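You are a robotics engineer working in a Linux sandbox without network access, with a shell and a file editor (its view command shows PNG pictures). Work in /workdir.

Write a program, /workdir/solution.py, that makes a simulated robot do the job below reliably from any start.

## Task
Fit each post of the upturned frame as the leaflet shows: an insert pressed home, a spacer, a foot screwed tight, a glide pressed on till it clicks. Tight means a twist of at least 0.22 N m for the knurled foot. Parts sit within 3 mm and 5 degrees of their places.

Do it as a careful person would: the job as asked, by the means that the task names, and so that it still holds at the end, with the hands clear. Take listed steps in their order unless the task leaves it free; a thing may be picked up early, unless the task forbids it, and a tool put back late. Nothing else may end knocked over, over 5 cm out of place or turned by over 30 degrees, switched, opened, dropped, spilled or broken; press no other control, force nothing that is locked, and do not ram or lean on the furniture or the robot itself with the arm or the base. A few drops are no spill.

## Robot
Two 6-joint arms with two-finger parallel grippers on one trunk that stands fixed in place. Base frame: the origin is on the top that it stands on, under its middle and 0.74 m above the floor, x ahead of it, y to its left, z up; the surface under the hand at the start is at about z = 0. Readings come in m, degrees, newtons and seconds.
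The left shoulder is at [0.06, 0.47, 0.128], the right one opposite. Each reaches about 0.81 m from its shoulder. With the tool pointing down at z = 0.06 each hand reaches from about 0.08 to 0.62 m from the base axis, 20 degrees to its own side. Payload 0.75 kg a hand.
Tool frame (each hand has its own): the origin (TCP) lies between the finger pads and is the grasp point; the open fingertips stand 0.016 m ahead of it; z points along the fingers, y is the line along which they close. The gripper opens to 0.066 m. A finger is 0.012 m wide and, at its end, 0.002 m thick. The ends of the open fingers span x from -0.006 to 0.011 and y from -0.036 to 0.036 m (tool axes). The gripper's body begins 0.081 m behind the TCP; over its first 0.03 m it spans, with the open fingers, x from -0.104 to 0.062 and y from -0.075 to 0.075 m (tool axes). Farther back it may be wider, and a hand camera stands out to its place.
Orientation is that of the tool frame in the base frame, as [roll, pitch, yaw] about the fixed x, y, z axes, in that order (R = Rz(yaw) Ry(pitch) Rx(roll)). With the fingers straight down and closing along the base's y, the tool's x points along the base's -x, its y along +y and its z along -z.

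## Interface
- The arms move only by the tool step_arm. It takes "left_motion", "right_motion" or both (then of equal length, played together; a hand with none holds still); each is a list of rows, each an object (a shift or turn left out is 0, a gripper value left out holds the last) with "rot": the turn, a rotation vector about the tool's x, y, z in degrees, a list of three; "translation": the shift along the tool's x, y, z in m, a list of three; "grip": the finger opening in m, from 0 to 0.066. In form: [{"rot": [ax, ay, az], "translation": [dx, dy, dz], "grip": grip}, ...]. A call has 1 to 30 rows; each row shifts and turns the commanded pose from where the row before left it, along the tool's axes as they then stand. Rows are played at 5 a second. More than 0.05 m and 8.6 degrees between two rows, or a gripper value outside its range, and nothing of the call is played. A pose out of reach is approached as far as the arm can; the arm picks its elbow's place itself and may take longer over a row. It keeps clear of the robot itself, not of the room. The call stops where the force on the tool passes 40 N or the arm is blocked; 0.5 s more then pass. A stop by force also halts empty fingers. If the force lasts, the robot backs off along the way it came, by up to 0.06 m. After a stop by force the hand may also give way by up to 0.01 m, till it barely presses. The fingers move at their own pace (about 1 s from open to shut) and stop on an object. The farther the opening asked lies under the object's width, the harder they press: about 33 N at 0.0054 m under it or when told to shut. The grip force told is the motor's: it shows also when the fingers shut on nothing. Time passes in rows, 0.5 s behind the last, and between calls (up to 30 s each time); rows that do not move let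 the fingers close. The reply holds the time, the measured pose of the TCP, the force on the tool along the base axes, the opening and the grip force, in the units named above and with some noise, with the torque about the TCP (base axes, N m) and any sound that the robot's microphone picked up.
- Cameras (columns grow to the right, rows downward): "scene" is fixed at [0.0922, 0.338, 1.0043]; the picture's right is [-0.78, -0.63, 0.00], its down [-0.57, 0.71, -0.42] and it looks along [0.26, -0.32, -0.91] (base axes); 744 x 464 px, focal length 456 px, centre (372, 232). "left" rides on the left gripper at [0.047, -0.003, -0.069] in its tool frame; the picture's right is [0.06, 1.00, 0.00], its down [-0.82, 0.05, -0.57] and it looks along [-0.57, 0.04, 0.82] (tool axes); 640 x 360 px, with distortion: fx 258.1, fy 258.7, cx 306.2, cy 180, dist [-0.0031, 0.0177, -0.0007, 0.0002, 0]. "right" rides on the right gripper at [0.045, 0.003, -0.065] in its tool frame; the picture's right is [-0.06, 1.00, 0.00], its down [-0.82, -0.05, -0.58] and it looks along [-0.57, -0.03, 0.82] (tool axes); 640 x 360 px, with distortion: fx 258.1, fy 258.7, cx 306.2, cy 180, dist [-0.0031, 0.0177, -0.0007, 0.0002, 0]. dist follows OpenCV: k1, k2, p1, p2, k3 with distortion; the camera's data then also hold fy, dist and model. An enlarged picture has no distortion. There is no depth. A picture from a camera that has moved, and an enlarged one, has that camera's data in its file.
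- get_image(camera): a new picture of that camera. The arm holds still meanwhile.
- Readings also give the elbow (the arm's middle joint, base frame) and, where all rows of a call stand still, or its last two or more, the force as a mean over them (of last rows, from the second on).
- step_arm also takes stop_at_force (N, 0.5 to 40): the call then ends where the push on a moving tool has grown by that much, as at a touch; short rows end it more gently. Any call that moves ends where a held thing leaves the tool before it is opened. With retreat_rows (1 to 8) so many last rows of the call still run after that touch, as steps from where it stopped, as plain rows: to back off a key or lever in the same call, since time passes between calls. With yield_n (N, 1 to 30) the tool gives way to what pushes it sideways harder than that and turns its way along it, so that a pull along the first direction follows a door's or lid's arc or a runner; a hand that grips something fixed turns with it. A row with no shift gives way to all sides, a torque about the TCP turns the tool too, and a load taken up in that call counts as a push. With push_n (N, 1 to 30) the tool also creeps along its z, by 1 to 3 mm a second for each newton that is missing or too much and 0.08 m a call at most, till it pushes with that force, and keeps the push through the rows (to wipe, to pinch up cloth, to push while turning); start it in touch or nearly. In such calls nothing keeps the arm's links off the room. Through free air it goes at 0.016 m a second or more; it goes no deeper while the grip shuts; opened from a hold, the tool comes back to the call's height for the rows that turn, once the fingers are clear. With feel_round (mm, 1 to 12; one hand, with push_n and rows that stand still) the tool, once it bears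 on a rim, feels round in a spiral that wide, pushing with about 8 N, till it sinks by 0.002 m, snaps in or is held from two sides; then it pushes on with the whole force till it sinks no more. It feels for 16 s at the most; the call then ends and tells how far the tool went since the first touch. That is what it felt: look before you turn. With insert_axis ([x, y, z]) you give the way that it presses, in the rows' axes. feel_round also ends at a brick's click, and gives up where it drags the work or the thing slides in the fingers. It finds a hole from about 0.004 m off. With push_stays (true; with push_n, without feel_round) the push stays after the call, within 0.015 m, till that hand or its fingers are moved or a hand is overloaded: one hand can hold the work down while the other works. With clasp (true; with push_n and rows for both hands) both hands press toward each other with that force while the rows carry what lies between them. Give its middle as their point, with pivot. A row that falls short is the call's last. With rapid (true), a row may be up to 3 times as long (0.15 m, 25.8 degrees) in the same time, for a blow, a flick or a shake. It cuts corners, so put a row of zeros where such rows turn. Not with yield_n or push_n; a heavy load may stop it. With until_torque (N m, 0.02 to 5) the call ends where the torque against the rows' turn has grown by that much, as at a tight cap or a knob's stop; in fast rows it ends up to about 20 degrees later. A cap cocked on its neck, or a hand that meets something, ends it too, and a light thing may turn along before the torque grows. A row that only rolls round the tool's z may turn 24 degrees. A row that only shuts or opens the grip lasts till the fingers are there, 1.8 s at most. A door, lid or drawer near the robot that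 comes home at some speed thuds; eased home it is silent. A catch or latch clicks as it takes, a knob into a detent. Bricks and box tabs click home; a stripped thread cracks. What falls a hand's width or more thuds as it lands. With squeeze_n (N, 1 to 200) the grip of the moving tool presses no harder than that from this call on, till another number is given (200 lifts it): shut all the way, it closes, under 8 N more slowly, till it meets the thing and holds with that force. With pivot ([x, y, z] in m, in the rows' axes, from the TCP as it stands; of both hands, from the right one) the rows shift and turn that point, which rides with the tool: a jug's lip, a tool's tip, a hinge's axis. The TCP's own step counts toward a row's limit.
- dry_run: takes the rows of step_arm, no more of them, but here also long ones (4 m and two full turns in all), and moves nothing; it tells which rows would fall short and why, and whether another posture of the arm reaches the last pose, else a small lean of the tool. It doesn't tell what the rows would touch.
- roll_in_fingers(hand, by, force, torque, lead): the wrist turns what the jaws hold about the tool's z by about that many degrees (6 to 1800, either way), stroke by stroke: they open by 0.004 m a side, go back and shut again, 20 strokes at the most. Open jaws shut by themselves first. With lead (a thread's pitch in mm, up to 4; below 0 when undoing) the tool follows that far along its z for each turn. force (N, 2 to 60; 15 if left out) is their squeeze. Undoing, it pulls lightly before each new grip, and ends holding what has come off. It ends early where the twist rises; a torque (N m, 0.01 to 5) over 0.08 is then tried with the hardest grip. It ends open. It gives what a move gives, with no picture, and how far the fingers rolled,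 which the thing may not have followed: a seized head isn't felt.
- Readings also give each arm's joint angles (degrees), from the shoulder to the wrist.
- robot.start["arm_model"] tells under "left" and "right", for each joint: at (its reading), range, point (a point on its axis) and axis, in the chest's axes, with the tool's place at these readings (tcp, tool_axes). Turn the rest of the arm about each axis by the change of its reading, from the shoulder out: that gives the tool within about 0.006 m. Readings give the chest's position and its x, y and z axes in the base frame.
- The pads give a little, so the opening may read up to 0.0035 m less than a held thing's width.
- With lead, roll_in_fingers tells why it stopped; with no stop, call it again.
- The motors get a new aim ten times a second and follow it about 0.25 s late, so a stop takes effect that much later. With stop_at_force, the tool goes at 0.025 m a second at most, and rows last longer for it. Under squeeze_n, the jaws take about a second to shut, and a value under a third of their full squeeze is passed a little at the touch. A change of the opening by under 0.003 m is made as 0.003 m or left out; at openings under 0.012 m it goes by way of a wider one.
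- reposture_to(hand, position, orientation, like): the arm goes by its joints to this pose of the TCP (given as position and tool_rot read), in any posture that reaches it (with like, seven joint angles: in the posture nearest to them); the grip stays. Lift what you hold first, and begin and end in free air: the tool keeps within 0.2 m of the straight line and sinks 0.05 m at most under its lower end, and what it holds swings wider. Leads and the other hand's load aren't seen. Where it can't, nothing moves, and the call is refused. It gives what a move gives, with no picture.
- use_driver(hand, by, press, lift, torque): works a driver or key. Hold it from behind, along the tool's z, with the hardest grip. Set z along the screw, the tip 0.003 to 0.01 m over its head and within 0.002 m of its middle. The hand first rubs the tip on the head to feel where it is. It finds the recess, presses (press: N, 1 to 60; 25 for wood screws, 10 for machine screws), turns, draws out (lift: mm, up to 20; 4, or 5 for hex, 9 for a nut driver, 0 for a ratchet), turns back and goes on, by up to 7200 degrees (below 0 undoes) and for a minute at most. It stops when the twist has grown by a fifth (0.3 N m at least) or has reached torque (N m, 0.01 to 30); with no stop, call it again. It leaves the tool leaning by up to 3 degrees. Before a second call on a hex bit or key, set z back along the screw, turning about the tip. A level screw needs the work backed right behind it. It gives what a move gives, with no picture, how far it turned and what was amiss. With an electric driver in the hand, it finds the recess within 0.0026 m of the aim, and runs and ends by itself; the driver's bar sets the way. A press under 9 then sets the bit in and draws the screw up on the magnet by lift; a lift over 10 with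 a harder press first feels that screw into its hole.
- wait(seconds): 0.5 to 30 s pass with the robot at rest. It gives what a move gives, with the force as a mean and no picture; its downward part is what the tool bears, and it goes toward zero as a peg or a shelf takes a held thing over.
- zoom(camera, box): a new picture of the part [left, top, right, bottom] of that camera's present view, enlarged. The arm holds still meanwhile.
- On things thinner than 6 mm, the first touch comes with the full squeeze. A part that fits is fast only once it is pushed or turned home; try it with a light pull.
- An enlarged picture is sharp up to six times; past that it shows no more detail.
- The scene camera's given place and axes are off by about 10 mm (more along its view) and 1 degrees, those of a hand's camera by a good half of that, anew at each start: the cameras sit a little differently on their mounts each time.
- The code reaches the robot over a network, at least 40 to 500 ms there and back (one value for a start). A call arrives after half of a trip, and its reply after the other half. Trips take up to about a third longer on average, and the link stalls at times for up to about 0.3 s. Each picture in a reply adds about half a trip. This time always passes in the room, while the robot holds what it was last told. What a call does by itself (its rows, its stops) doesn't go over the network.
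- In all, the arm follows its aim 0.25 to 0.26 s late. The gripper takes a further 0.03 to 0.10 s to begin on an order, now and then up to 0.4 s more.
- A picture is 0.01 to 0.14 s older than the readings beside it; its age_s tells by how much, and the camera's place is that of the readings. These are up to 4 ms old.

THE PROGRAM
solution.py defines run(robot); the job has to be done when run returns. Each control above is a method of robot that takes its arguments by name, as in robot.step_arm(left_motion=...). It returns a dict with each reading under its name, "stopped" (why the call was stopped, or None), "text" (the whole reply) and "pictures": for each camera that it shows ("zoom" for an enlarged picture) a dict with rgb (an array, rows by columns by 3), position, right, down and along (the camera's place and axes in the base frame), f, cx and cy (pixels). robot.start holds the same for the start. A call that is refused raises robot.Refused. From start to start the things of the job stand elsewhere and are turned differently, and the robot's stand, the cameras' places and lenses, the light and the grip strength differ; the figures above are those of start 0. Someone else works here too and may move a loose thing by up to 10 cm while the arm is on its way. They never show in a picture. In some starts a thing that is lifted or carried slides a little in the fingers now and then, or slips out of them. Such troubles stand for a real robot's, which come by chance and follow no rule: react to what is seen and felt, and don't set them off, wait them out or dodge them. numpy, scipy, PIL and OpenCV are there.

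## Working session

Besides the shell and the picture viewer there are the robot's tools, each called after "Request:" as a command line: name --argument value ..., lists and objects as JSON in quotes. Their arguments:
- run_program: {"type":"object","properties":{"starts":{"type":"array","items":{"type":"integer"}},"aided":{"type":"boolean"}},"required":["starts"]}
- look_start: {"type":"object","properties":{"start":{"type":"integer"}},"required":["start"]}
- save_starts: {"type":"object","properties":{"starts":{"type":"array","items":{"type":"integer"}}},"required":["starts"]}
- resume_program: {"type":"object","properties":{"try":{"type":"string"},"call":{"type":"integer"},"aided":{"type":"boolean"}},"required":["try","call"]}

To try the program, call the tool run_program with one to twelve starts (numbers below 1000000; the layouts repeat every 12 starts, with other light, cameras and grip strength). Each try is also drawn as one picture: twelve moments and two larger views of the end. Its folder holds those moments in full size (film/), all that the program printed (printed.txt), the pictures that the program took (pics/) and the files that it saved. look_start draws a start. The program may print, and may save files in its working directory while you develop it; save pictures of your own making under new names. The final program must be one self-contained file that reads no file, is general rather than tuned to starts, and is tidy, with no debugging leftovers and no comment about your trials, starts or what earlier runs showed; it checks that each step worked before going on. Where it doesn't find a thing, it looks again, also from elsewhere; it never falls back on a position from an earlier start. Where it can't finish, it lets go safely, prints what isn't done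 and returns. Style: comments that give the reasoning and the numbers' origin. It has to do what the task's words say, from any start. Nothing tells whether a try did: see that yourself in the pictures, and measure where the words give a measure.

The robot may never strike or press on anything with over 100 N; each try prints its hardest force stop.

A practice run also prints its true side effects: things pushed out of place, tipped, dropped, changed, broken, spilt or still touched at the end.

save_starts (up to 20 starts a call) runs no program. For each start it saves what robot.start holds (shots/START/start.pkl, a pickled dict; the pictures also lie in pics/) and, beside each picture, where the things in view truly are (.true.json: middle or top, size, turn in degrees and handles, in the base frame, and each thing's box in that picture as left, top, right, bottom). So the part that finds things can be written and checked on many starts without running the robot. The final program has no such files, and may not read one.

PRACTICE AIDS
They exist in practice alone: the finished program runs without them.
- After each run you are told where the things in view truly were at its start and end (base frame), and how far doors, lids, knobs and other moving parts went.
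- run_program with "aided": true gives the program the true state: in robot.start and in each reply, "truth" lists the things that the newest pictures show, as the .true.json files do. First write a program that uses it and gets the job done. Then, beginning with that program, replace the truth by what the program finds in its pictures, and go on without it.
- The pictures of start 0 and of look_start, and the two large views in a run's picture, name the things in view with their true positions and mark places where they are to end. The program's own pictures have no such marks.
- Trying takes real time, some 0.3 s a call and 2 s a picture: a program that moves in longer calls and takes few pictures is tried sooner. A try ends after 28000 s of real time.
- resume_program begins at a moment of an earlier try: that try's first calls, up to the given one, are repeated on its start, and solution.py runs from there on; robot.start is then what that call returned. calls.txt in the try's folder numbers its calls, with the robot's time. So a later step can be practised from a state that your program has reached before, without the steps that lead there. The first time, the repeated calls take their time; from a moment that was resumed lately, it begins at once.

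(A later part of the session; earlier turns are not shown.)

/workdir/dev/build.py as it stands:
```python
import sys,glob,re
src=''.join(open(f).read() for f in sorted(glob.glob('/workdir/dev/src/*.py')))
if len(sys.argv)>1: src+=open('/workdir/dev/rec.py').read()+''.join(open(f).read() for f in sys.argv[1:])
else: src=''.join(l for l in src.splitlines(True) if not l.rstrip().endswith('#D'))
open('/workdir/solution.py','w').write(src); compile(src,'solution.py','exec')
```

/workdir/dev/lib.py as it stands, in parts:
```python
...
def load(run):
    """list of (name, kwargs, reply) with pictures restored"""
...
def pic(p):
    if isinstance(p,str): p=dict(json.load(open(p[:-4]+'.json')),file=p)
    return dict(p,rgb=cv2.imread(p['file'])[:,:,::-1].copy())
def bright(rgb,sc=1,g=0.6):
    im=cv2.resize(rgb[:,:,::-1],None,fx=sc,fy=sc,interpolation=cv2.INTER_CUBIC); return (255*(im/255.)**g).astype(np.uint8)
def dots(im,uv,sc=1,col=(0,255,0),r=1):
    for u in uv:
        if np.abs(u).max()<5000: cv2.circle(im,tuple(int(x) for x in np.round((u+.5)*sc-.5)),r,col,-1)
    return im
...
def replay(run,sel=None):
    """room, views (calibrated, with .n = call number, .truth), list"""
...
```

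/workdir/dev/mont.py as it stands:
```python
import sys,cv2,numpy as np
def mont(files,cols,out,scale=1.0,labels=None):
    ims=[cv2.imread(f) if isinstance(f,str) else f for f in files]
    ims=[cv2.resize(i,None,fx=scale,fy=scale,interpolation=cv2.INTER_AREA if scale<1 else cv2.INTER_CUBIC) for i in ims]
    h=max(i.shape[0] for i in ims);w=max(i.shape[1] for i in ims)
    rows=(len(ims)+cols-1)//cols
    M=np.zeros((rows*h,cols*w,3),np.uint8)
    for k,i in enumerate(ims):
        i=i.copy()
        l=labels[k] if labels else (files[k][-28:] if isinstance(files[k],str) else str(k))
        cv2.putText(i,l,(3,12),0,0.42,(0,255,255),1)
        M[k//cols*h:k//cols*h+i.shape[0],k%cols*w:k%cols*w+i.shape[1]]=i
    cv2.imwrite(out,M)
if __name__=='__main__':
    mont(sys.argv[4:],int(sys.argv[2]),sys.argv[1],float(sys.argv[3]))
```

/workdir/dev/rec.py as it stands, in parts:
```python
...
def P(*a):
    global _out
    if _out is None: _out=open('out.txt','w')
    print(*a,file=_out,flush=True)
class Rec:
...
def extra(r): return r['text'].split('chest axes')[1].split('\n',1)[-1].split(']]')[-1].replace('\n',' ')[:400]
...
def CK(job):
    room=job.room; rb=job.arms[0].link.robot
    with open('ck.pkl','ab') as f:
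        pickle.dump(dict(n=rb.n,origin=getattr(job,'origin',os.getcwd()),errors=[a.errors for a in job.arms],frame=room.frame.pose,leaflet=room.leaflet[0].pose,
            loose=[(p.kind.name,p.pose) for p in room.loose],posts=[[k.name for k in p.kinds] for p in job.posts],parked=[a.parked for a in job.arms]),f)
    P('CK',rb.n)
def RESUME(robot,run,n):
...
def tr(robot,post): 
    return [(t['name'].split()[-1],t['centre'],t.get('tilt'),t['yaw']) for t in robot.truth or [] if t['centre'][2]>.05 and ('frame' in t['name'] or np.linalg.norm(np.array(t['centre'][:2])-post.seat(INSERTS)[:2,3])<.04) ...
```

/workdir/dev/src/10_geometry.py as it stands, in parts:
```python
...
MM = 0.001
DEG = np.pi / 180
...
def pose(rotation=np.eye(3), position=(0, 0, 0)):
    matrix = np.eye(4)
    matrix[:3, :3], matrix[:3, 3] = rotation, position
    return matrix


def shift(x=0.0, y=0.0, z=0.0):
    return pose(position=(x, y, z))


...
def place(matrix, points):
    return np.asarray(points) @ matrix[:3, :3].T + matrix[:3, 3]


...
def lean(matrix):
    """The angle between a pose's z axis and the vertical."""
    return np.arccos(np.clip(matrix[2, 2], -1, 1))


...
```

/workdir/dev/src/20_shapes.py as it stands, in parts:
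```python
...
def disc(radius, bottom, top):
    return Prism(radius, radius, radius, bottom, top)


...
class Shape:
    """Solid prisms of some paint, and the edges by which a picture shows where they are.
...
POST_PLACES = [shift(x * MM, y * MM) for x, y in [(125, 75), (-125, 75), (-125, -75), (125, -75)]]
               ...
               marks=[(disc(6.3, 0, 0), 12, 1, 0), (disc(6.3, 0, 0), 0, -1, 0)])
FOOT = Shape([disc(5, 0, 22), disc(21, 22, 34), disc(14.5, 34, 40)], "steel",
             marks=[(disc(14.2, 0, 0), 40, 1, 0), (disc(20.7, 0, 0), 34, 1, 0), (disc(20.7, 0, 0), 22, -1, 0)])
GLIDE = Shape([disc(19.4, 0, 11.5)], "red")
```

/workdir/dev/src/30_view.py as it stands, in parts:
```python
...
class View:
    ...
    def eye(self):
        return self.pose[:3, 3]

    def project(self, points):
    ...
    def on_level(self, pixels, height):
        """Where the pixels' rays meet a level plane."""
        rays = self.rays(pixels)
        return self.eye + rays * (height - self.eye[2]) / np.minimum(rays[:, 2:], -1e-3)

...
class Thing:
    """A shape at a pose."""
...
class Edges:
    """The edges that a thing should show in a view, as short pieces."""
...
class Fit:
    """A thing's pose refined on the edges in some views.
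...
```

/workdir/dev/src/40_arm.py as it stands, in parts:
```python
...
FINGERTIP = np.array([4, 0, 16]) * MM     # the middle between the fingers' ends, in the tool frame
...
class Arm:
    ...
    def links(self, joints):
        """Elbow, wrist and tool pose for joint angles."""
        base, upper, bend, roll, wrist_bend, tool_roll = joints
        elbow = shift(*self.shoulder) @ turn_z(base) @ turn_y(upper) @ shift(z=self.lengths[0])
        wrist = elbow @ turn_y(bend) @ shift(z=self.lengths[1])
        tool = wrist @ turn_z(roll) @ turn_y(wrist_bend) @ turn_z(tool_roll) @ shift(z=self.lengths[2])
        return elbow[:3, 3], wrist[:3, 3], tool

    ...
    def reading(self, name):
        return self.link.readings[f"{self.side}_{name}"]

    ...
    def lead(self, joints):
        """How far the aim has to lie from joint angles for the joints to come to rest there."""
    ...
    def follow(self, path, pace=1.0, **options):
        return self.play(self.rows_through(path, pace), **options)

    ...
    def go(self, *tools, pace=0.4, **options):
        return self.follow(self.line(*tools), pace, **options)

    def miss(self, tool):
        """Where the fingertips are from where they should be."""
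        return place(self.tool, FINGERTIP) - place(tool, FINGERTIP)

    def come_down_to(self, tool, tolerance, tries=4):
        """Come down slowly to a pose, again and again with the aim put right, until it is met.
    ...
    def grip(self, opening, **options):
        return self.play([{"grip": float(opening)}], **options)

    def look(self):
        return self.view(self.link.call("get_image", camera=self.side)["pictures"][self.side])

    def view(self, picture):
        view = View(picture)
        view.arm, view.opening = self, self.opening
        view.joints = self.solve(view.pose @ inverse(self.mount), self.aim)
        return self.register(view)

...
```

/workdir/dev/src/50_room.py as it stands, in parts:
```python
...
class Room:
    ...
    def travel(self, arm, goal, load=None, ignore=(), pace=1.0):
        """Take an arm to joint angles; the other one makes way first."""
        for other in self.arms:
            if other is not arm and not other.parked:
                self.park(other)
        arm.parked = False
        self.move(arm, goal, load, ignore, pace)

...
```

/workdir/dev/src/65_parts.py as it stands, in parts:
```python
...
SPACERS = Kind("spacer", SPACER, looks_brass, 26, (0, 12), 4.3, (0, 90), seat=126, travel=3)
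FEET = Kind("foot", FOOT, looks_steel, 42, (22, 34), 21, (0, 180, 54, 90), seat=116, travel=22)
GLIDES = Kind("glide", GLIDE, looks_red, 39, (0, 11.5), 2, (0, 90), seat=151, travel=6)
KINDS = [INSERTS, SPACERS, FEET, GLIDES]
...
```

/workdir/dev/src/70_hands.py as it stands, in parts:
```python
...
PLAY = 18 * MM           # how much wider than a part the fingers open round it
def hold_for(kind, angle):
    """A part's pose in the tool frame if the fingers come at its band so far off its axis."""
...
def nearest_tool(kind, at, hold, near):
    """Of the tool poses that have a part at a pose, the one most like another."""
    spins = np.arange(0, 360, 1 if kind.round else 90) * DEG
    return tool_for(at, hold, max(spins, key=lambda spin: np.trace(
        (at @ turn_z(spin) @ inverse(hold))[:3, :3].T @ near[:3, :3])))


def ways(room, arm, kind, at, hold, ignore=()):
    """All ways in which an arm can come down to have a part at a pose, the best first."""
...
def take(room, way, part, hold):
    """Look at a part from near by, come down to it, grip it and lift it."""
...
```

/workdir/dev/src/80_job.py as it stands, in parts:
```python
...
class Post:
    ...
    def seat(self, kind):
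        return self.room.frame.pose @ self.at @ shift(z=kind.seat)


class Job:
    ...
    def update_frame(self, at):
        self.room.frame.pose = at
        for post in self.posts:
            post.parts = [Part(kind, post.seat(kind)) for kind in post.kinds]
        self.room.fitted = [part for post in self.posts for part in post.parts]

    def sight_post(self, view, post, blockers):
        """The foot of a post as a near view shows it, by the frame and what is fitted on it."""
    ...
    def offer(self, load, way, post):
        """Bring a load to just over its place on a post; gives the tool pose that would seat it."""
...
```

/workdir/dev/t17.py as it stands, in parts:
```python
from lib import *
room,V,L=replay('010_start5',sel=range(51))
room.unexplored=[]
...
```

View /workdir/dev/a.png

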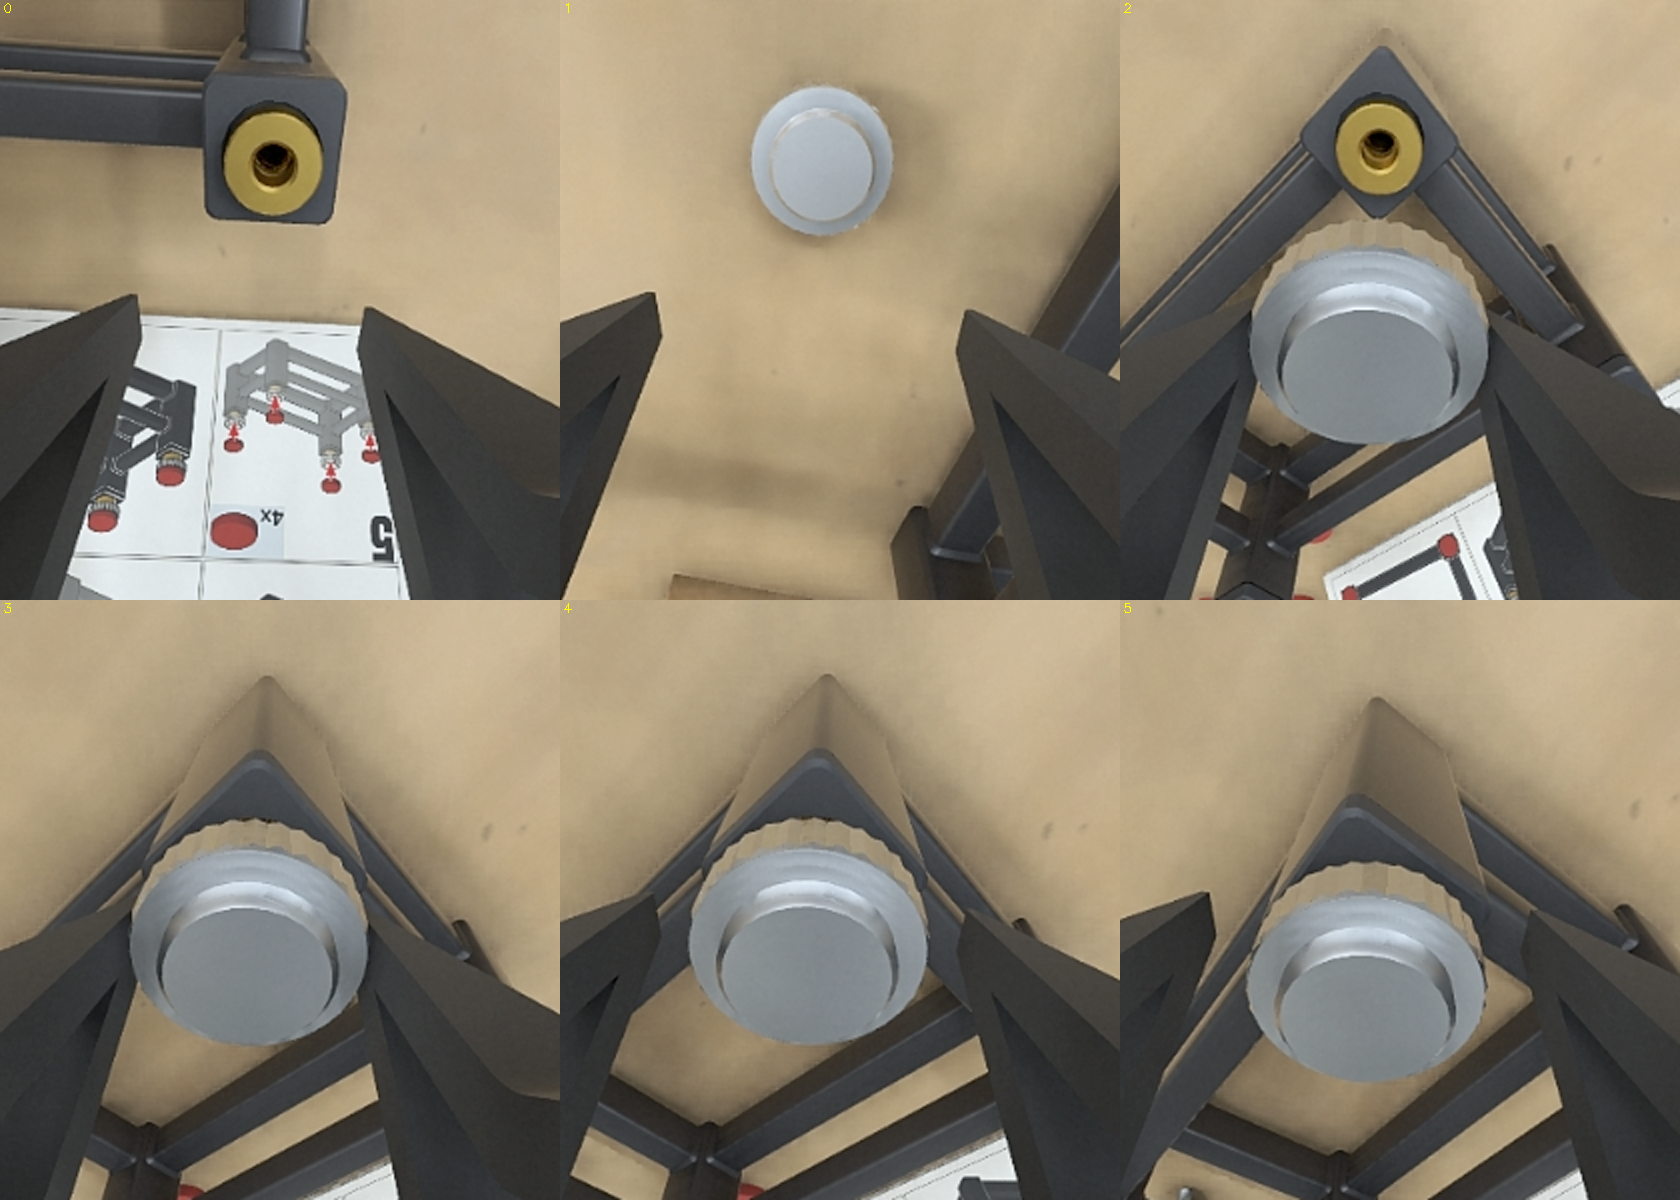

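```bash
cd /workdir/dev && cat >> lib.py <<'E'
def replay2(run,origin):
    """views of a resumed run: room, {call: view}, list"""
    room,_,L0=replay(origin,sel=[]); link=room.arms[0].link
    run=glob.glob(f'/workdir/runs/{run}')[0]; L=[]
    with open(run+'/rec.pkl','rb') as f:
        while True:
            try: L.append(pickle.load(f))
            except EOFError: break
    fs=sorted(glob.glob(run+'/pics/*.png'),key=lambda f:int(f.split('/')[-1].split('_')[0]))
    need=sum(len(r.get('pictures',{})) for n,k,r in L[1:]); fs=fs[len(fs)-need:]; j=0; V={}
    n0=int(open(run+'/calls.txt').read().strip().split('\n')[-1].split()[0])-len(L)+1
    for i,(n,k,r) in enumerate(L):
        if 'left_position' in r: link.readings=r
        if i and n=='get_image':
            p=r['pictures'][k['camera']]; p['file']=fs[j]; j+=1
            a=room.arms[k['camera']=='right']; a.aim=np.zeros(6); v=a.view(pic(p)); v.n=n0+i; v.truth=r.get('truth'); V[v.n]=v
    return room,V,L
def overlay(v,things,box=None,sc=2):
    im=bright(v.rgb,sc,0.8)
    for t in things: dots(im,Edges(v,t,spacing=4).pixels,sc)
    return im if box is None else im[box[1]*sc:box[3]*sc,box[0]*sc:box[2]*sc]
E
cat > t18.py <<'E'
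from lib import *
room,V,L=replay2('011_start5','010_start5'); print(list(V))
ks=list(V)
def shape(h0,h1,r,rb,top=40): return Shape([disc(5,0,h0),disc(r,h0,h1),disc(rb,h1,top)],"steel",marks=[(disc(rb-.3,0,0),top,1,0),(disc(r-.3,0,0),h1,1,0)])
post=room.frame.pose@POST_PLACES[0]
ims=[]
for n,z in ((ks[4],126),(ks[-1],120)):
    v=V[n]
    res=[]
    for h0,h1,r,rb in itertools.product((18,20,22),(30,31,32,33,34),(20,20.5,21),(14,14.5,15)):
        f=Fit([v],Thing(shape(h0,h1,r,rb),post@shift(z=z*MM)),np.r_[3*MM,3*MM,.5*MM,.3*DEG,.3*DEG,.01])
        res.append((round(f.quality,2),h0,h1,r,rb,f))
    res.sort(key=lambda x:-x[0])
    for x in res[:8]: print(x[:5],((x[5].pose[:3,3]-post[:3,3])*1e3).round(1))
    ims.append(overlay(v,[res[0][5]],(220,80,400,270),4))
mont(ims,2,'a.png')
E
python t18.py
```

```text
[234, 242, 250, 255, 257, 259, 261, 263, 265, 267]
(np.float64(0.45), 22, 34, 20, 14) [ -2.   -1.1 127. ]
(np.float64(0.41), 22, 34, 20, 14.5) [ -1.6  -1.1 126.4]
(np.float64(0.39), 20, 30, 20, 14.5) [ -0.8  -1.5 125.9]
(np.float64(0.38), 20, 31, 20, 14.5) [ -1.   -1.3 126. ]
(np.float64(0.38), 22, 33, 20, 14.5) [ -1.2  -1.  126.2]
(np.float64(0.37), 20, 30, 20, 14) [ -0.7  -1.4 126.1]
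(np.float64(0.37), 20, 30, 20, 15) [ -0.8  -1.5 125.7]
(np.float64(0.37), 20, 32, 20, 14.5) [ -1.   -1.3 126.1]
(np.float64(0.46), 22, 32, 20, 15) [ -0.9  -1.4 119.8]
(np.float64(0.45), 22, 33, 20, 15) [ -1.1  -1.2 119.8]
(np.float64(0.43), 22, 31, 20, 15) [ -1.   -1.2 119.8]
(np.float64(0.42), 22, 32, 20, 14) [ -1.   -1.3 120.3]
(np.float64(0.42), 22, 33, 20, 14.5) [ -0.9  -1.2 120. ]
(np.float64(0.41), 22, 33, 20, 14) [ -1.3  -1.1 120.6]
(np.float64(0.4), 18, 33, 20, 15) [ -0.9  -1.1 119.8]
(np.float64(0.4), 22, 32, 20, 14.5) [ -0.8  -1.4 120. ]
```

View /workdir/dev/a.png

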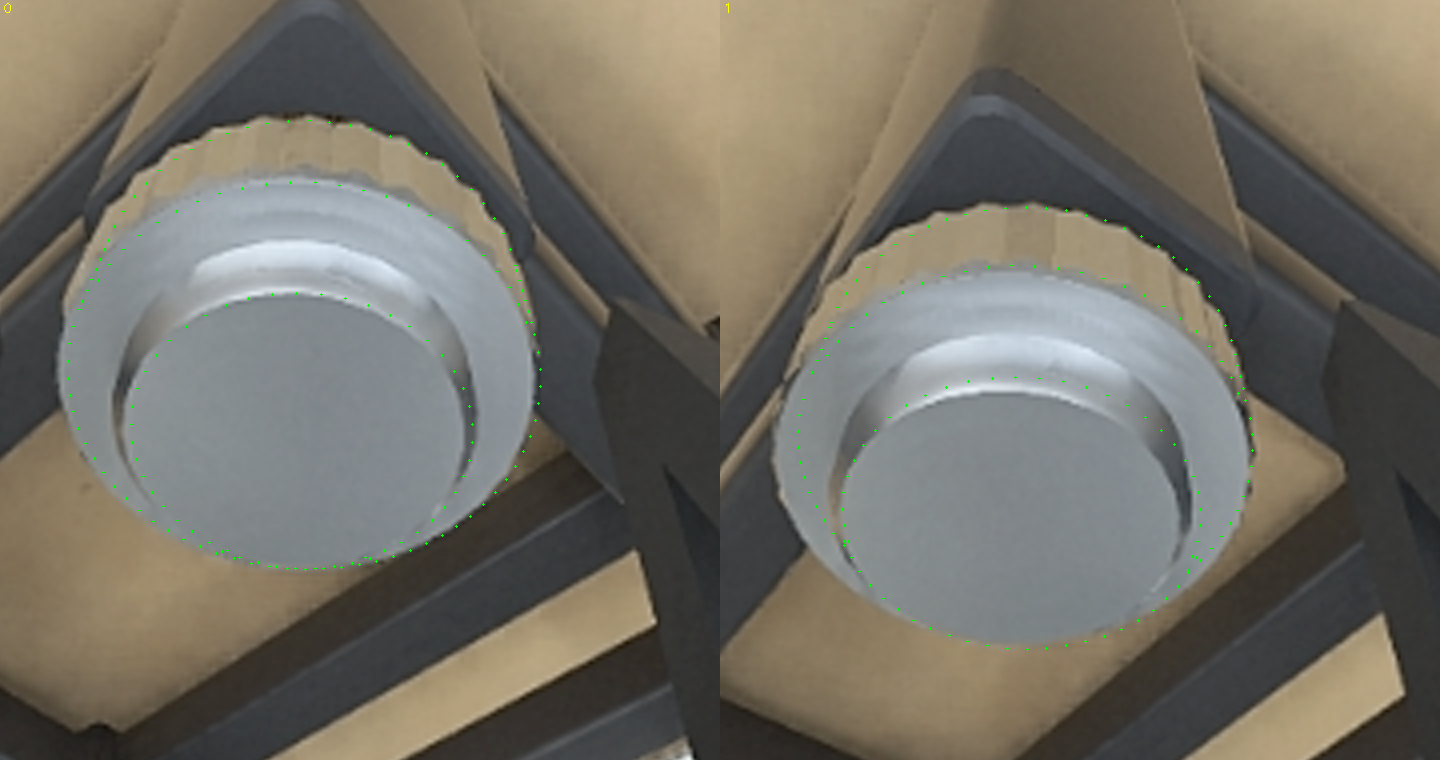

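```bash
cd /workdir/dev && cat > t19.py <<'E'
from lib import *
room,V,L=replay2('011_start5','010_start5')
pts={257:dict(bt=[(125,430),(465,430),(295,293),(295,566),(175,332),(415,335)],bb=[(293,240),(190,268),(400,270)],kt=[(295,175),(58,380),(535,390),(130,235),(460,240)],kb=[(300,117),(170,148),(430,155)]),
 267:dict(bt=[(842,520),(1180,520),(1005,392),(1015,646),(890,428),(1125,428)],bb=[(1005,335),(900,365),(1120,365)],kt=[(1010,268),(775,455),(1250,470),(850,325),(1170,328)],kb=[(1015,205),(880,235),(1145,240)])}
def res(u):
    x,y,top,rb,rb2,h1,r,h0=u; out=[]
    for n,z0 in ((257,126),(267,120)):
        v=V[n]
        for k,(h,rad) in dict(bt=(top,rb),bb=(h1,rb2),kt=(h1,r),kb=(h0,r)).items():
            p=np.array(pts[n][k],float)-[720*(n==267),0]; p=(p+.5)/4-.5+[220,80]
            q=v.on_level(p,(z0+h)*MM)*1e3; out+=list(np.hypot(q[:,0]-x,q[:,1]-y)-rad)
    return np.array(out+[(r-21)*1])
r=least_squares(res,[258,246,40,14,14,32,21,20]); print(r.x,r.fun.round(1)); print((room.frame.pose@POST_PLACES[0])[:3,3])
E
python t19.py
```

```text
[255.0698 244.6437  40.3908  13.8207  15.2393  34.5921  20.4777  21.6364] [-0.  -0.   0.3 -0.2  0.1  0.3  0.3  0.2  0.2  0.4  0.  -0.2 -0.1 -0.2  0.1  0.6  0.1 -0.2  0.2 -0.2  0.2 -0.4 -0.  -0.3 -0.4 -0.1  0.4 -0.2 -0.1 -0.5 -0.3 -0.5  0.3
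 -0.2 -0.5]
[0.2569 0.2466 0.    ]
```

```bash
cd /workdir/dev && cat > t20.py <<'E'
from lib import *
room,V,L=replay2('011_start5','010_start5')
def shape(r,rm,rb,rt,h1=34.3,top=40.2): return Shape([disc(5,0,22),disc(r,22,h1),disc(rb,h1,top-1)],"steel",marks=[(disc(rt,0,0),top,1,0),(disc(rm,0,0),h1,1,0),(disc(rm,0,0),22,-1,0)])
for a in ((21,20.7,14.5,14.2),(20.6,20.3,15,13.8),(20.8,20.3,15,13.8),(20.6,20.4,14.8,14)):
  print(a); ims=[]
  for n,p in ((234,(.1399,.1717,0)),(257,(.2551,.2446,.126)),(267,(.2551,.2446,.120))):
    v=V[n]; f=Fit([v],Thing(shape(*a),shift(*p)),np.r_[3*MM,3*MM,3*MM,1*DEG,1*DEG,.01],shift(*p)@shift(z=.03))
    print('  ',n,round(f.quality,2),f.count,((place(f.pose,[0,0,.03])-p-[0,0,.03])*1e3).round(1),lean(f.pose)/DEG)
    c=v.project(place(f.pose,[0,0,.03])).astype(int); ims.append(overlay(v,[f],(c[0]-75,max(c[1]-75,0),c[0]+75,c[1]+75),4))
  if a[0]==20.6 and a[1]==20.3: mont(ims,3,'a.png')
E
python t20.py
```

```text
(21, 20.7, 14.5, 14.2)
   234 0.81 124 [-0.1  0.2 -5.4] 0.13743501829339752
   257 0.74 211 [ 0.5 -0.7 -1.8] 0.33298342823618504
   267 0.78 200 [ 0.8 -1.2 -1.8] 0.14435338436978407
(20.6, 20.3, 15, 13.8)
   234 0.81 124 [-0.4  0.9 -2.1] 0.14172485042658414
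   257 0.75 211 [-0.3  0.  -0.4] 0.3170674524669196
   267 0.8 216 [ 0.2 -0.3 -0.4] 0.2301550265267953
(20.8, 20.3, 15, 13.8)
   234 0.81 124 [-0.3  0.8 -3. ] 0.15539813011248046
   257 0.72 225 [-0.2  0.  -0.6] 0.4100901292098554
   267 0.72 227 [ 0.3 -0.3 -0.5] 0.22796038624127093
(20.6, 20.4, 14.8, 14)
   234 0.8 121 [-0.4  0.8 -2.7] 0.17348895398656355
   257 0.77 210 [-0.1 -0.1 -0.6] 0.3262040590080802
   267 0.78 209 [ 0.3 -0.4 -0.5] 0.2676017739339572
```

View /workdir/dev/a.png

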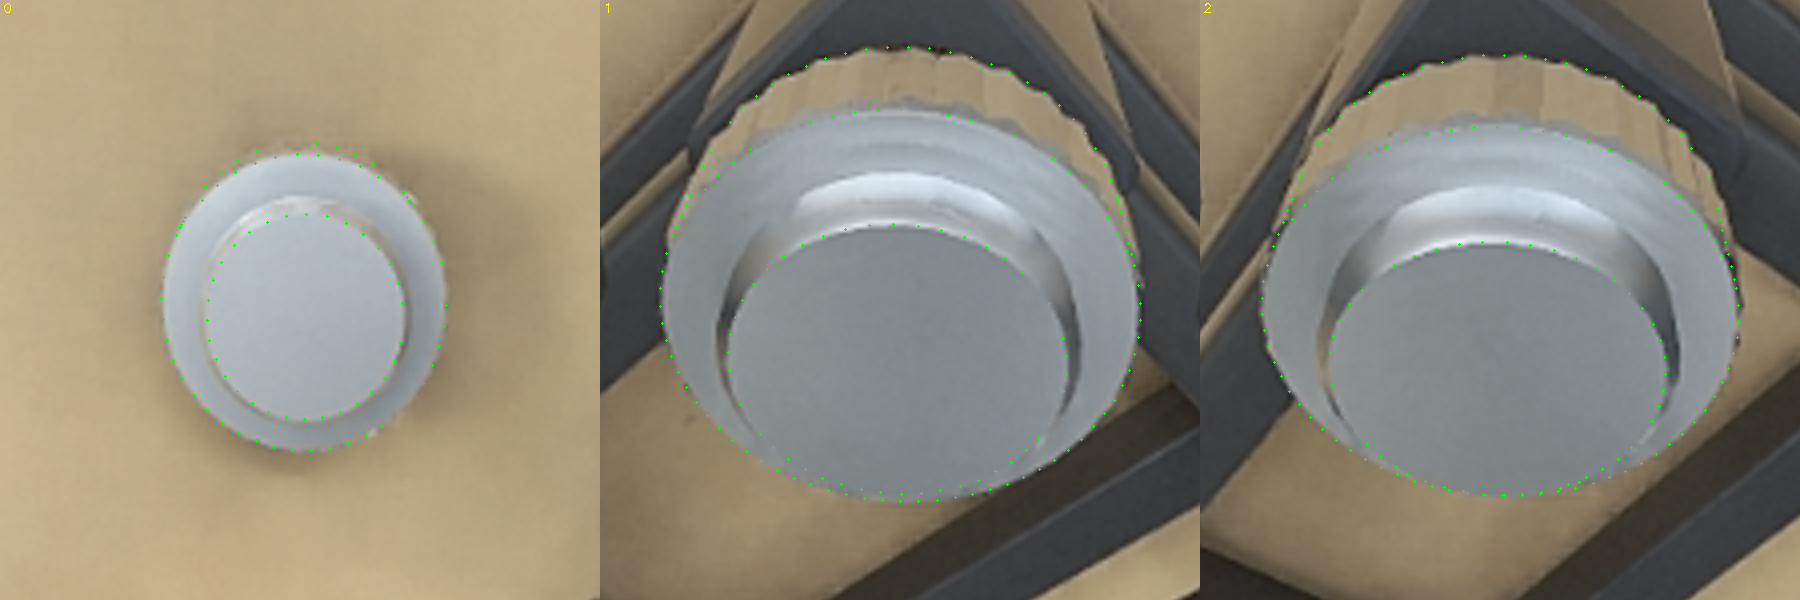

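```bash
cd /workdir/dev && python - <<'E'
p='src/20_shapes.py'; s=open(p).read()
a=s.index('FOOT = Shape'); b=s.index('GLIDE = Shape')
s=s[:a]+'''FOOT = Shape([disc(5, 0, 22), disc(20.5, 22, 34.2), disc(14.3, 34, 40)], "steel",
             marks=[(disc(13.7, 0, 0), 40, 1, 0), (disc(20.2, 0, 0), 34.2, 1, 0), (disc(20.2, 0, 0), 22, -1, 0)])
'''+s[b:]
open(p,'w').write(s)
p='src/65_parts.py'; s=open(p).read()
s=s.replace("seat=116, travel=22","seat=126, travel=12")
open(p,'w').write(s)
E
cat t15.py
```

```text
from lib import *
def jac(a,q):
    T=a.links(q)[2]; J=[]
    for j in range(6):
        U=a.links(q+1e-5*np.eye(6)[j])[2]; J.append(np.r_[U[:3,3]-T[:3,3],Rotation.from_matrix(U[:3,:3]@T[:3,:3].T).as_rotvec()]/1e-5)
    return np.array(J)
for run in ('010_start5','010_start1','009_start4','009_start3'):
    L=load(run); link=Link(FakeRobot(L)); a=Arm(link,'left'); T=None; D=[]
    for n,k,r in L:
        if n=='reposture_to' and k['hand']=='left': T=pose(Rotation.from_euler('xyz',k['orientation'],degrees=True).as_matrix(),k['position'])
        if n=='step_arm' and 'left_motion' in k and T is not None:
            if r['stopped'] or 'push_n' in k: T=None; continue
            for row in k['left_motion']: T=T@from_vector(np.r_[row.get('translation',[0,0,0]),np.array(row.get('rot',[0,0,0]))*DEG])
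            link.readings=r; a.aim=a.solve(T,np.zeros(6)); q=a.joints
            D.append(np.r_[a.aim-q-a.lead(q),-jac(a,q)@np.r_[r['left_ft_force'],r['left_torque']]])
    D=np.array(D); print(run,len(D),[(round(np.polyfit(D[:,j],D[:,6+j],1)[0]),round(np.corrcoef(D[:,j],D[:,6+j])[0,1],2)) for j in range(6)])
```

```bash
cd /workdir/dev && python - <<'E'
p='src/65_parts.py'; s=open(p).read()
s=s.replace("seat=126, travel=12","seat=120, travel=18").replace("seat=151, travel=6","seat=154, travel=6")
open(p,'w').write(s)
E
cat > ecommon.py <<'E'
def plan(job,kind,post,angs=(0,10,20,30,40)):
    room=job.room
    for ang in angs:
        hold=hold_for(kind,ang*DEG)
        for arm in job.arms:
            w2=ways(room,arm,kind,post.seat(kind),hold,post.parts)
            if not w2: continue
            o=[(w[0].cost,w[0],p) for p in room.loose if p.kind is kind for w in [ways(room,arm,kind,p.pose,hold,[p])] if w]
            if o: _,w,p=min(o,key=lambda x:x[0]); return w,p,hold,w2[0]
def ST(robot,arm,tool,n,r): P('  ',n,robot.n,(arm.miss(tool)*1e3).round(1),arm.reading('ft_force'),arm.reading('torque'),arm.opening,extra(r))
E
cat > e10.py <<'E'
def run(robot):
    robot=Rec(robot)
    try:
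        job=RESUME(robot,'011_start5',267); room=job.room; arm=job.arms[0]
        job.posts[0].kinds.append(FEET); job.update_frame(room.frame.pose)
        def st(n,r): ST(robot,arm,tool,n,r)
        def T(): arm.look(); P('  truth',tr(robot,post))
        arm.go(shift(z=.04)@arm.tool)
        D=[]
        for post,ang in ((job.posts[2],20),(job.posts[3],20)):
            hold=shift(z=.008)@hold_for(SPACERS,ang*DEG)
            w=ways(room,arm,SPACERS,post.seat(SPACERS),hold_for(SPACERS,ang*DEG),post.parts)[0]
            arm.grip(.016); room.travel(arm,w.look); seat=job.sight_post(arm.look(),post,[])@shift(z=SPACERS.seat)
            tool=nearest_tool(SPACERS,seat,hold_for(SPACERS,ang*DEG),w.tool)
            tool=shift(*(place(seat,[0,0,.014])-place(tool,FINGERTIP)))@tool
            arm.go(shift(z=.015)@tool); arm.come_down_to(shift(z=.003)@tool,.001)
            for z in range(-2,-30,-3):
                r=arm.go(shift(z=z*MM)@tool,pace=.1); st(z,r)
                if r['stopped']: break
                D.append((arm.aim,arm.joints,arm.lead(arm.joints),arm.reading('ft_force'),arm.reading('torque')))
                if np.linalg.norm(arm.reading('ft_force'))>32: break
            arm.go(shift(z=.02)@tool); arm.follow([w.look]); T()
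        pickle.dump(D,open('D.pkl','wb')); CK(job)
        kind=GLIDES; post=job.posts[0]
        w,p,hold,w2=plan(job,kind,post); arm=w.arm
        load=take(room,w,p,hold)
        tool=job.offer(load,w2,post); T()
        for z in range(6,-30,-2):
            r=arm.go(shift(z=z*MM)@tool,pace=.1); st(z,r)
            if r['stopped'] or np.linalg.norm(arm.reading('ft_force'))>30 or 'heard' in r['text']: break
        T(); st('open',arm.grip(kind.width+PLAY)); arm.go(shift(z=.02)@tool); arm.follow([w2.look]); T(); post.kinds.append(kind); job.update_frame(room.frame.pose); CK(job)
        kind=FEET; post=job.posts[3]
        w,p,hold,w2=plan(job,kind,post); arm=w.arm
        load=take(room,w,p,hold)
        tool=job.offer(load,w2,post); T()
        st('down',arm.go(shift(z=4*MM)@tool,pace=.1,stop_at_force=25)); T()
        st('open',arm.grip(kind.width+PLAY)); arm.go(shift(z=.02)@tool); arm.follow([w2.look]); T(); CK(job)
    except Exception: P(traceback.format_exc())
    P('end',robot.n,time.time()-robot.t0,time.process_time())
E
python build.py ecommon.py e10.py
```

```text
(no output)
```

Request:
resume_program --try "011_start5" --call 267 --aided true

```text
start 5: the program ran to its end; ended at 666 s after 41 calls; force stops 0; side effects: none; picture: runs/012_start5/film.png
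truly, at the start (base frame, m): upturned stool frame middle [0.332, 0.12, 0.06], turned -90.0 degrees; brass spacer middle [0.33, 0.371, 0.006], turned -10.0 degrees; brass spacer middle [0.472, 0.087, 0.006], turned -166.0 degrees; brass spacer middle [0.395, 0.38, 0.006], turned 64.0 degrees; brass spacer middle [0.222, 0.435, 0.006], turned 99.0 degrees; push-in insert middle [0.469, 0.427, 0.015], turned 177.0 degrees; knurled foot middle [0.139, 0.172, 0.02], turned -178.0 degrees; rubber glide middle [0.477, -0.131, 0.006], turned 125.0 degrees; push-in insert middle [0.313, 0.47, 0.015], turned -120.0 degrees; knurled foot middle [0.117, -0.21, 0.023], turned 83.0 degrees; rubber glide middle [0.472, -0.04, 0.006], turned 146.0 degrees; push-in insert middle [0.254, 0.346, 0.015], turned 7.0 degrees; knurled foot middle [0.326, -0.103, 0.02], turned -122.0 degrees; rubber glide middle [0.559, -0.151, 0.006], turned 84.0 degrees; push-in insert middle [0.195, 0.27, 0.015], turned -173.0 degrees; knurled foot middle [0.217, -0.183, 0.024], turned -93.0 degrees
truly, at the end (base frame, m): upturned stool frame middle [0.331, 0.119, 0.06], turned -89.0 degrees; brass spacer middle [0.407, -0.005, 0.133], turned -38.0 degrees; brass spacer middle [0.404, 0.245, 0.132], turned -120.0 degrees; brass spacer middle [0.257, -0.006, 0.132], turned 23.0 degrees; push-in insert middle [0.255, 0.243, 0.115], turned 91.0 degrees; knurled foot middle [0.255, 0.243, 0.14], turned -147.0 degrees; rubber glide middle [0.477, -0.131, 0.006], turned 125.0 degrees; push-in insert middle [0.257, -0.007, 0.115], turned -89.0 degrees; knurled foot middle [0.117, -0.21, 0.023], turned 83.0 degrees; rubber glide middle [0.472, -0.04, 0.006], turned 146.0 degrees; push-in insert middle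 [0.407, -0.005, 0.116], turned 1.0 degrees; knurled foot middle [0.326, -0.103, 0.02], turned -122.0 degrees; rubber glide middle [0.559, -0.151, 0.006], turned 84.0 degrees; push-in insert middle [0.405, 0.245, 0.115], turned -179.0 degrees; knurled foot middle [0.217, -0.183, 0.024], turned -93.0 degrees; rubber glide middle [0.501, -0.224, 0.006], turned 149.0 degrees
```

```bash
cd /workdir && cat runs/012_start5/out.txt | cut -c1-320
```

```text
  post 0.94 112 [-0.3  0.5  0.   0.   0.1  0.2]
   -2 278 [ 0.5 -0.8  0.4] [3.5, -4.2, 2.0] [0.03, 0.07, 0.04] 0.0158 
   -5 279 [ 0.7 -1.   0.3] [4.0, -4.4, 3.3] [0.06, 0.04, 0.01] 0.0158 
   -8 280 [ 0.9 -1.4  0.3] [2.8, -3.0, 4.5] [0.05, 0.02, -0.01] 0.0158 
   -11 281 [ 0.9 -1.5  0.2] [2.0, -3.7, 5.7] [0.07, -0.01, -0.02] 0.0158 
   -14 282 [ 1.1 -1.6  0.1] [2.2, -1.8, 6.7] [0.1, 0.06, -0.05] 0.0158 
   -17 283 [ 1.5 -2.1  0.1] [1.9, -1.7, 7.8] [0.08, 0.1, -0.04] 0.0158 
   -20 284 [ 1.6 -2.1  0.1] [1.1, -1.0, 8.2] [0.07, -0.01, -0.02] 0.0158 
   -23 285 [ 2.1 -2.7  0.2] [0.4, -1.1, 9.0] [0.12, 0.03, -0.05] 0.0158 
   -26 286 [ 2.1 -2.7  0.1] [-0.5, 0.3, 11.3] [0.15, 0.05, -0.05] 0.0158 
   -29 287 [ 2.4 -3.   0.1] [-0.4, 2.1, 12.4] [0.15, 0.09, 0.01] 0.0158 
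  truth [('frame', [0.331, 0.119, 0.06], 0, -89.0), ('spacer', [0.407, -0.005, 0.133], 0, -38.0), ('insert', [0.407, -0.005, 0.116], 0, 1.0)]
  post 0.92 190 [ 0.3 -0.9  0.8  0.1 -0.  -0.1]
   -2 297 [ 1.2  0.2 -0.1] [-0.3, -0.5, 5.0] [0.04, 0.1, -0.06] 0.0158 
   -5 298 [ 1.3  0.2 -0.3] [-1.8, 1.1, 9.6] [0.06, 0.13, -0.02] 0.0158 
   -8 299 [ 1.3  0.2 -0.4] [-4.3, 1.1, 12.5] [0.09, 0.15, 0.02] 0.0158 
   -11 300 [ 1.5  0.1 -0.4] [-5.6, 2.8, 14.8] [0.17, 0.2, -0.02] 0.0158 
   -14 301 [ 2.7 -0.6 -0.6] [-5.9, 4.1, 15.3] [0.13, 0.24, -0.03] 0.0158 
   -17 302 [ 3.6 -1.4 -0.7] [-5.6, 4.2, 19.0] [0.14, 0.16, -0.04] 0.0158 
   -20 303 [ 3.6 -1.  -1.9] [-9.7, 5.5, 24.4] [0.24, 0.27, 0.03] 0.0158 heard: snap
   -23 304 [ 3.7 -1.1 -1.9] [-9.6, 5.9, 26.2] [0.33, 0.3, 0.08] 0.0158 
   -26 305 [ 3.6 -1.  -2. ] [-10.7, 7.6, 30.4] [0.36, 0.33, 0.04] 0.0158 
  truth [('frame', [0.331, 0.119, 0.06], 0, -89.0), ('spacer', [0.404, 0.245, 0.132], 0, -120.0), ('insert', [0.405, 0.245, 0.115], 0, -179.0)]
CK 308
Traceback (most recent call last):
  File "solution.py", line 1577, in run
    w,p,hold,w2=plan(job,kind,post); arm=w.arm
    ^^^^^^^^^^^
TypeError: cannot unpack non-iterable NoneType object

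end 308 79.02432346343994 2.06264377
```

```bash
cd /workdir/dev && ls ../runs/012_start5 && cat > t21.py <<'E'
from lib import *
def jac(a,q):
    T=a.links(q)[2]; J=[]
    for j in range(6):
        U=a.links(q+1e-5*np.eye(6)[j])[2]; J.append(np.r_[U[:3,3]-T[:3,3],Rotation.from_matrix(U[:3,:3]@T[:3,:3].T).as_rotvec()]/1e-5)
    return np.array(J)
room,_,L=replay('010_start5',sel=[]); a=room.arms[0]
D=pickle.load(open('/workdir/runs/012_start5/D.pkl','rb'))
X=[];Y=[]
for aim,q,lead,F,T in D:
    x=(aim-q)/DEG; y=-jac(a,q)@np.r_[F,T]; X.append(x);Y.append(y); print((q/DEG).round(0),x.round(2),y.round(2))
X=np.array(X);Y=np.array(Y)
for s in (slice(0,10),slice(10,None)):
    print([(round(np.polyfit(X[s,j]*DEG,Y[s,j],1)[0]),round(np.corrcoef(X[s,j],Y[s,j])[0,1],2)) for j in range(6)])
E
python t21.py
```

```text
D.pkl
calls.txt
ck.pkl
film
film.png
out.txt
pics
printed.txt
rec.pkl
solution.py
[-55.  46.  43.   3.  71. -11.] [-0.3  -2.02  0.21  0.2  -0.39 -0.3 ] [-0.25  0.95  1.67 -0.06  1.09  0.05]
[-55.  46.  44.   3.  70. -12.] [-0.27 -1.91  0.53  0.12 -0.62 -0.19] [-0.39  1.69  2.23 -0.17  1.26  0.01]
[-55.  46.  44.   3.  70. -11.] [-0.29 -1.72  0.7   0.18 -0.67 -0.26] [-0.29  2.48  2.37 -0.15  1.02 -0.02]
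[-55.  45.  45.   3.  69. -11.] [-0.3  -1.34  0.51  0.21 -0.44 -0.31] [ 0.35  3.18  2.85 -0.    1.14 -0.04]
[-55.  45.  45.   3.  69. -12.] [-0.27 -1.19  0.76  0.13 -0.65 -0.2 ] [-0.38  3.75  2.89 -0.21  0.88 -0.05]
[-55.  45.  46.   3.  68. -12.] [-0.29 -0.96  0.81  0.17 -0.52 -0.27] [-0.28  4.4   3.26 -0.14  0.91 -0.03]
[-55.  45.  46.   3.  67. -12.] [-0.28 -0.65  0.78  0.11 -0.51 -0.27] [-0.16  4.74  3.29 -0.18  0.83 -0.04]
[-55.  44.  47.   3.  67. -12.] [-0.3  -0.44  0.92  0.15 -0.43 -0.35] [ 0.24  5.16  3.48 -0.07  0.78 -0.07]
[-55.  44.  47.   3.  66. -12.] [-0.28 -0.21  1.03  0.07 -0.58 -0.24] [ 0.18  6.53  4.   -0.1   0.62 -0.07]
[-55.  44.  47.   3.  66. -12.] [-0.29  0.11  0.95  0.1  -0.41 -0.3 ] [-0.55  7.2   4.14 -0.28  0.43 -0.  ]
[-34.  10.  96.   1.  53.  -5.] [ 0.19 -0.36  0.24  0.3  -0.35 -0.34] [ 0.3   1.95  1.69  0.09  0.25 -0.05]
[-34.  10.  96.   1.  53.  -6.] [ 0.22 -0.11  0.44  0.23 -0.6  -0.19] [ 0.05  3.87  2.72  0.01  0.14 -0.01]
[-34.  10.  97.   1.  53.  -6.] [ 0.22  0.22  0.55  0.21 -0.75 -0.2 ] [ 0.57  5.09  3.17  0.22 -0.07  0.02]
[-34.  10.  97.   1.  52.  -6.] [ 0.17  0.59  0.61  0.32 -0.77 -0.34] [ 0.32  6.01  3.38  0.06 -0.35 -0.03]
[-34.  10.  97.   1.  52.  -6.] [ 0.2   0.74  0.9   0.23 -0.81 -0.19] [-0.05  6.25  3.3  -0.04 -0.48 -0.02]
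[-34.  10.  97.   1.  51.  -6.] [ 0.25  0.99  1.06  0.16 -0.72 -0.12] [-0.14  7.85  4.77 -0.14 -0.07 -0.05]
[-34.  10.  98.   1.  51.  -6.] [ 0.19  1.15  1.23  0.2  -1.05 -0.21] [ 0.27 10.03  5.44  0.03 -0.58  0.  ]
[-34.   9.  98.   1.  50.  -6.] [ 0.21  1.55  1.26  0.15 -1.08 -0.19] [ 0.05 10.71  6.   -0.08 -0.51  0.03]
[-34.   9.  98.   1.  50.  -6.] [ 0.16  1.88  1.41  0.3  -1.34 -0.35] [-0.24 12.45  6.99 -0.22 -0.55 -0.01]
[(-445, np.float64(-0.3)), (156, np.float64(0.99)), (167, np.float64(0.91)), (59, np.float64(0.58)), (-33, np.float64(-0.24)), (0, np.float64(0.0))]
[(7, np.float64(0.01)), (260, np.float64(0.99)), (231, np.float64(0.96)), (13, np.float64(0.11)), (54, np.float64(0.88)), (5, np.float64(0.24))]
```

```bash
cd /workdir/dev
python - <<'E'
import json,glob,collections
for s in range(12):
    T={}
    for f in glob.glob(f'/workdir/shots/{s}/**/*.true.json',recursive=True):
        d=json.load(open(f)); d=d if isinstance(d,list) else d.get('things',d)
        for t in d: T[t['name'],tuple(t['centre'])]=t
    print(s,[(k[0].split()[-1],t.get('tilt')) for k,t in T.items() if (t.get('tilt') or 0)>8], collections.Counter(k[0].split()[-1] for k in T))
E
```

```text
0 [] Counter({'spacer': 4, 'insert': 4, 'foot': 4, 'glide': 3, 'frame': 1})
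1 [] Counter({'spacer': 4, 'insert': 4, 'foot': 4, 'glide': 3, 'frame': 1})
2 [('foot', 180)] Counter({'spacer': 4, 'insert': 4, 'foot': 4, 'glide': 3, 'frame': 1})
3 [] Counter({'spacer': 4, 'insert': 4, 'foot': 4, 'glide': 3, 'frame': 1})
4 [] Counter({'spacer': 4, 'insert': 4, 'foot': 4, 'glide': 3, 'frame': 1})
5 [] Counter({'spacer': 4, 'insert': 4, 'foot': 4, 'glide': 3, 'frame': 1})
6 [] Counter({'spacer': 4, 'insert': 4, 'foot': 4, 'glide': 3, 'frame': 1})
7 [] Counter({'spacer': 4, 'insert': 4, 'foot': 4, 'glide': 3, 'frame': 1})
8 [] Counter({'spacer': 4, 'insert': 4, 'foot': 4, 'glide': 3, 'frame': 1})
9 [] Counter({'spacer': 4, 'insert': 4, 'foot': 4, 'glide': 3, 'frame': 1})
10 [('foot', 180)] Counter({'spacer': 4, 'foot': 4, 'glide': 4, 'insert': 3, 'frame': 1})
11 [] Counter({'spacer': 4, 'insert': 4, 'foot': 4, 'glide': 3, 'frame': 1})
```

```bash
cd /workdir/dev && python - <<'E'
import pickle
L=[]
with open('/workdir/runs/012_start5/rec.pkl','rb') as f:
    while True:
        try: L.append(pickle.load(f))
        except EOFError: break
for n,k,r in L:
    if 'heard' in r.get('text',''): print(list(r)); print(r['text'][-300:]); print(r.get('heard'))
from lib import *
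room,_,L=replay('010_start5',sel=[]); print(room.arms[0].limits/DEG)
E
```

```text
['stopped', 'text', 'time', 'left_position', 'left_tool_rot', 'left_ft_force', 'left_torque', 'left_grip_width', 'left_finger_force', 'left_joint angles', 'left_elbow', 'right_position', 'right_tool_rot', 'right_ft_force', 'right_torque', 'right_grip_width', 'right_finger_force', 'right_joint angles', 'right_elbow', "left joints allow a turn about the tool's z of", 'chest position', 'chest axes', 'heard', 'truth', 'pictures']
ce: 0.0
right_joint angles: [-11.1, -24.2, 0.0, 101.5, -1.7, 89.9, -4.3]
right_elbow: [-0.0069, -0.4569, 0.4261]
left joints allow a turn about the tool's z of: [180.0, -170.0]
chest position: [0.0, 0.0, 0.128]
chest axes: [[1.0, 0.0, 0.0004], [0.0, 1.0, 0.0002], [-0.0004, -0.0002, 1.0]]
heard: snap
snap
[[-175.      175.    ]
 [ -92.8274   81.1726]
 [  -9.1654  166.8346]
 [-175.      175.    ]
 [-105.0637  125.9363]
 [-175.      175.    ]]
```

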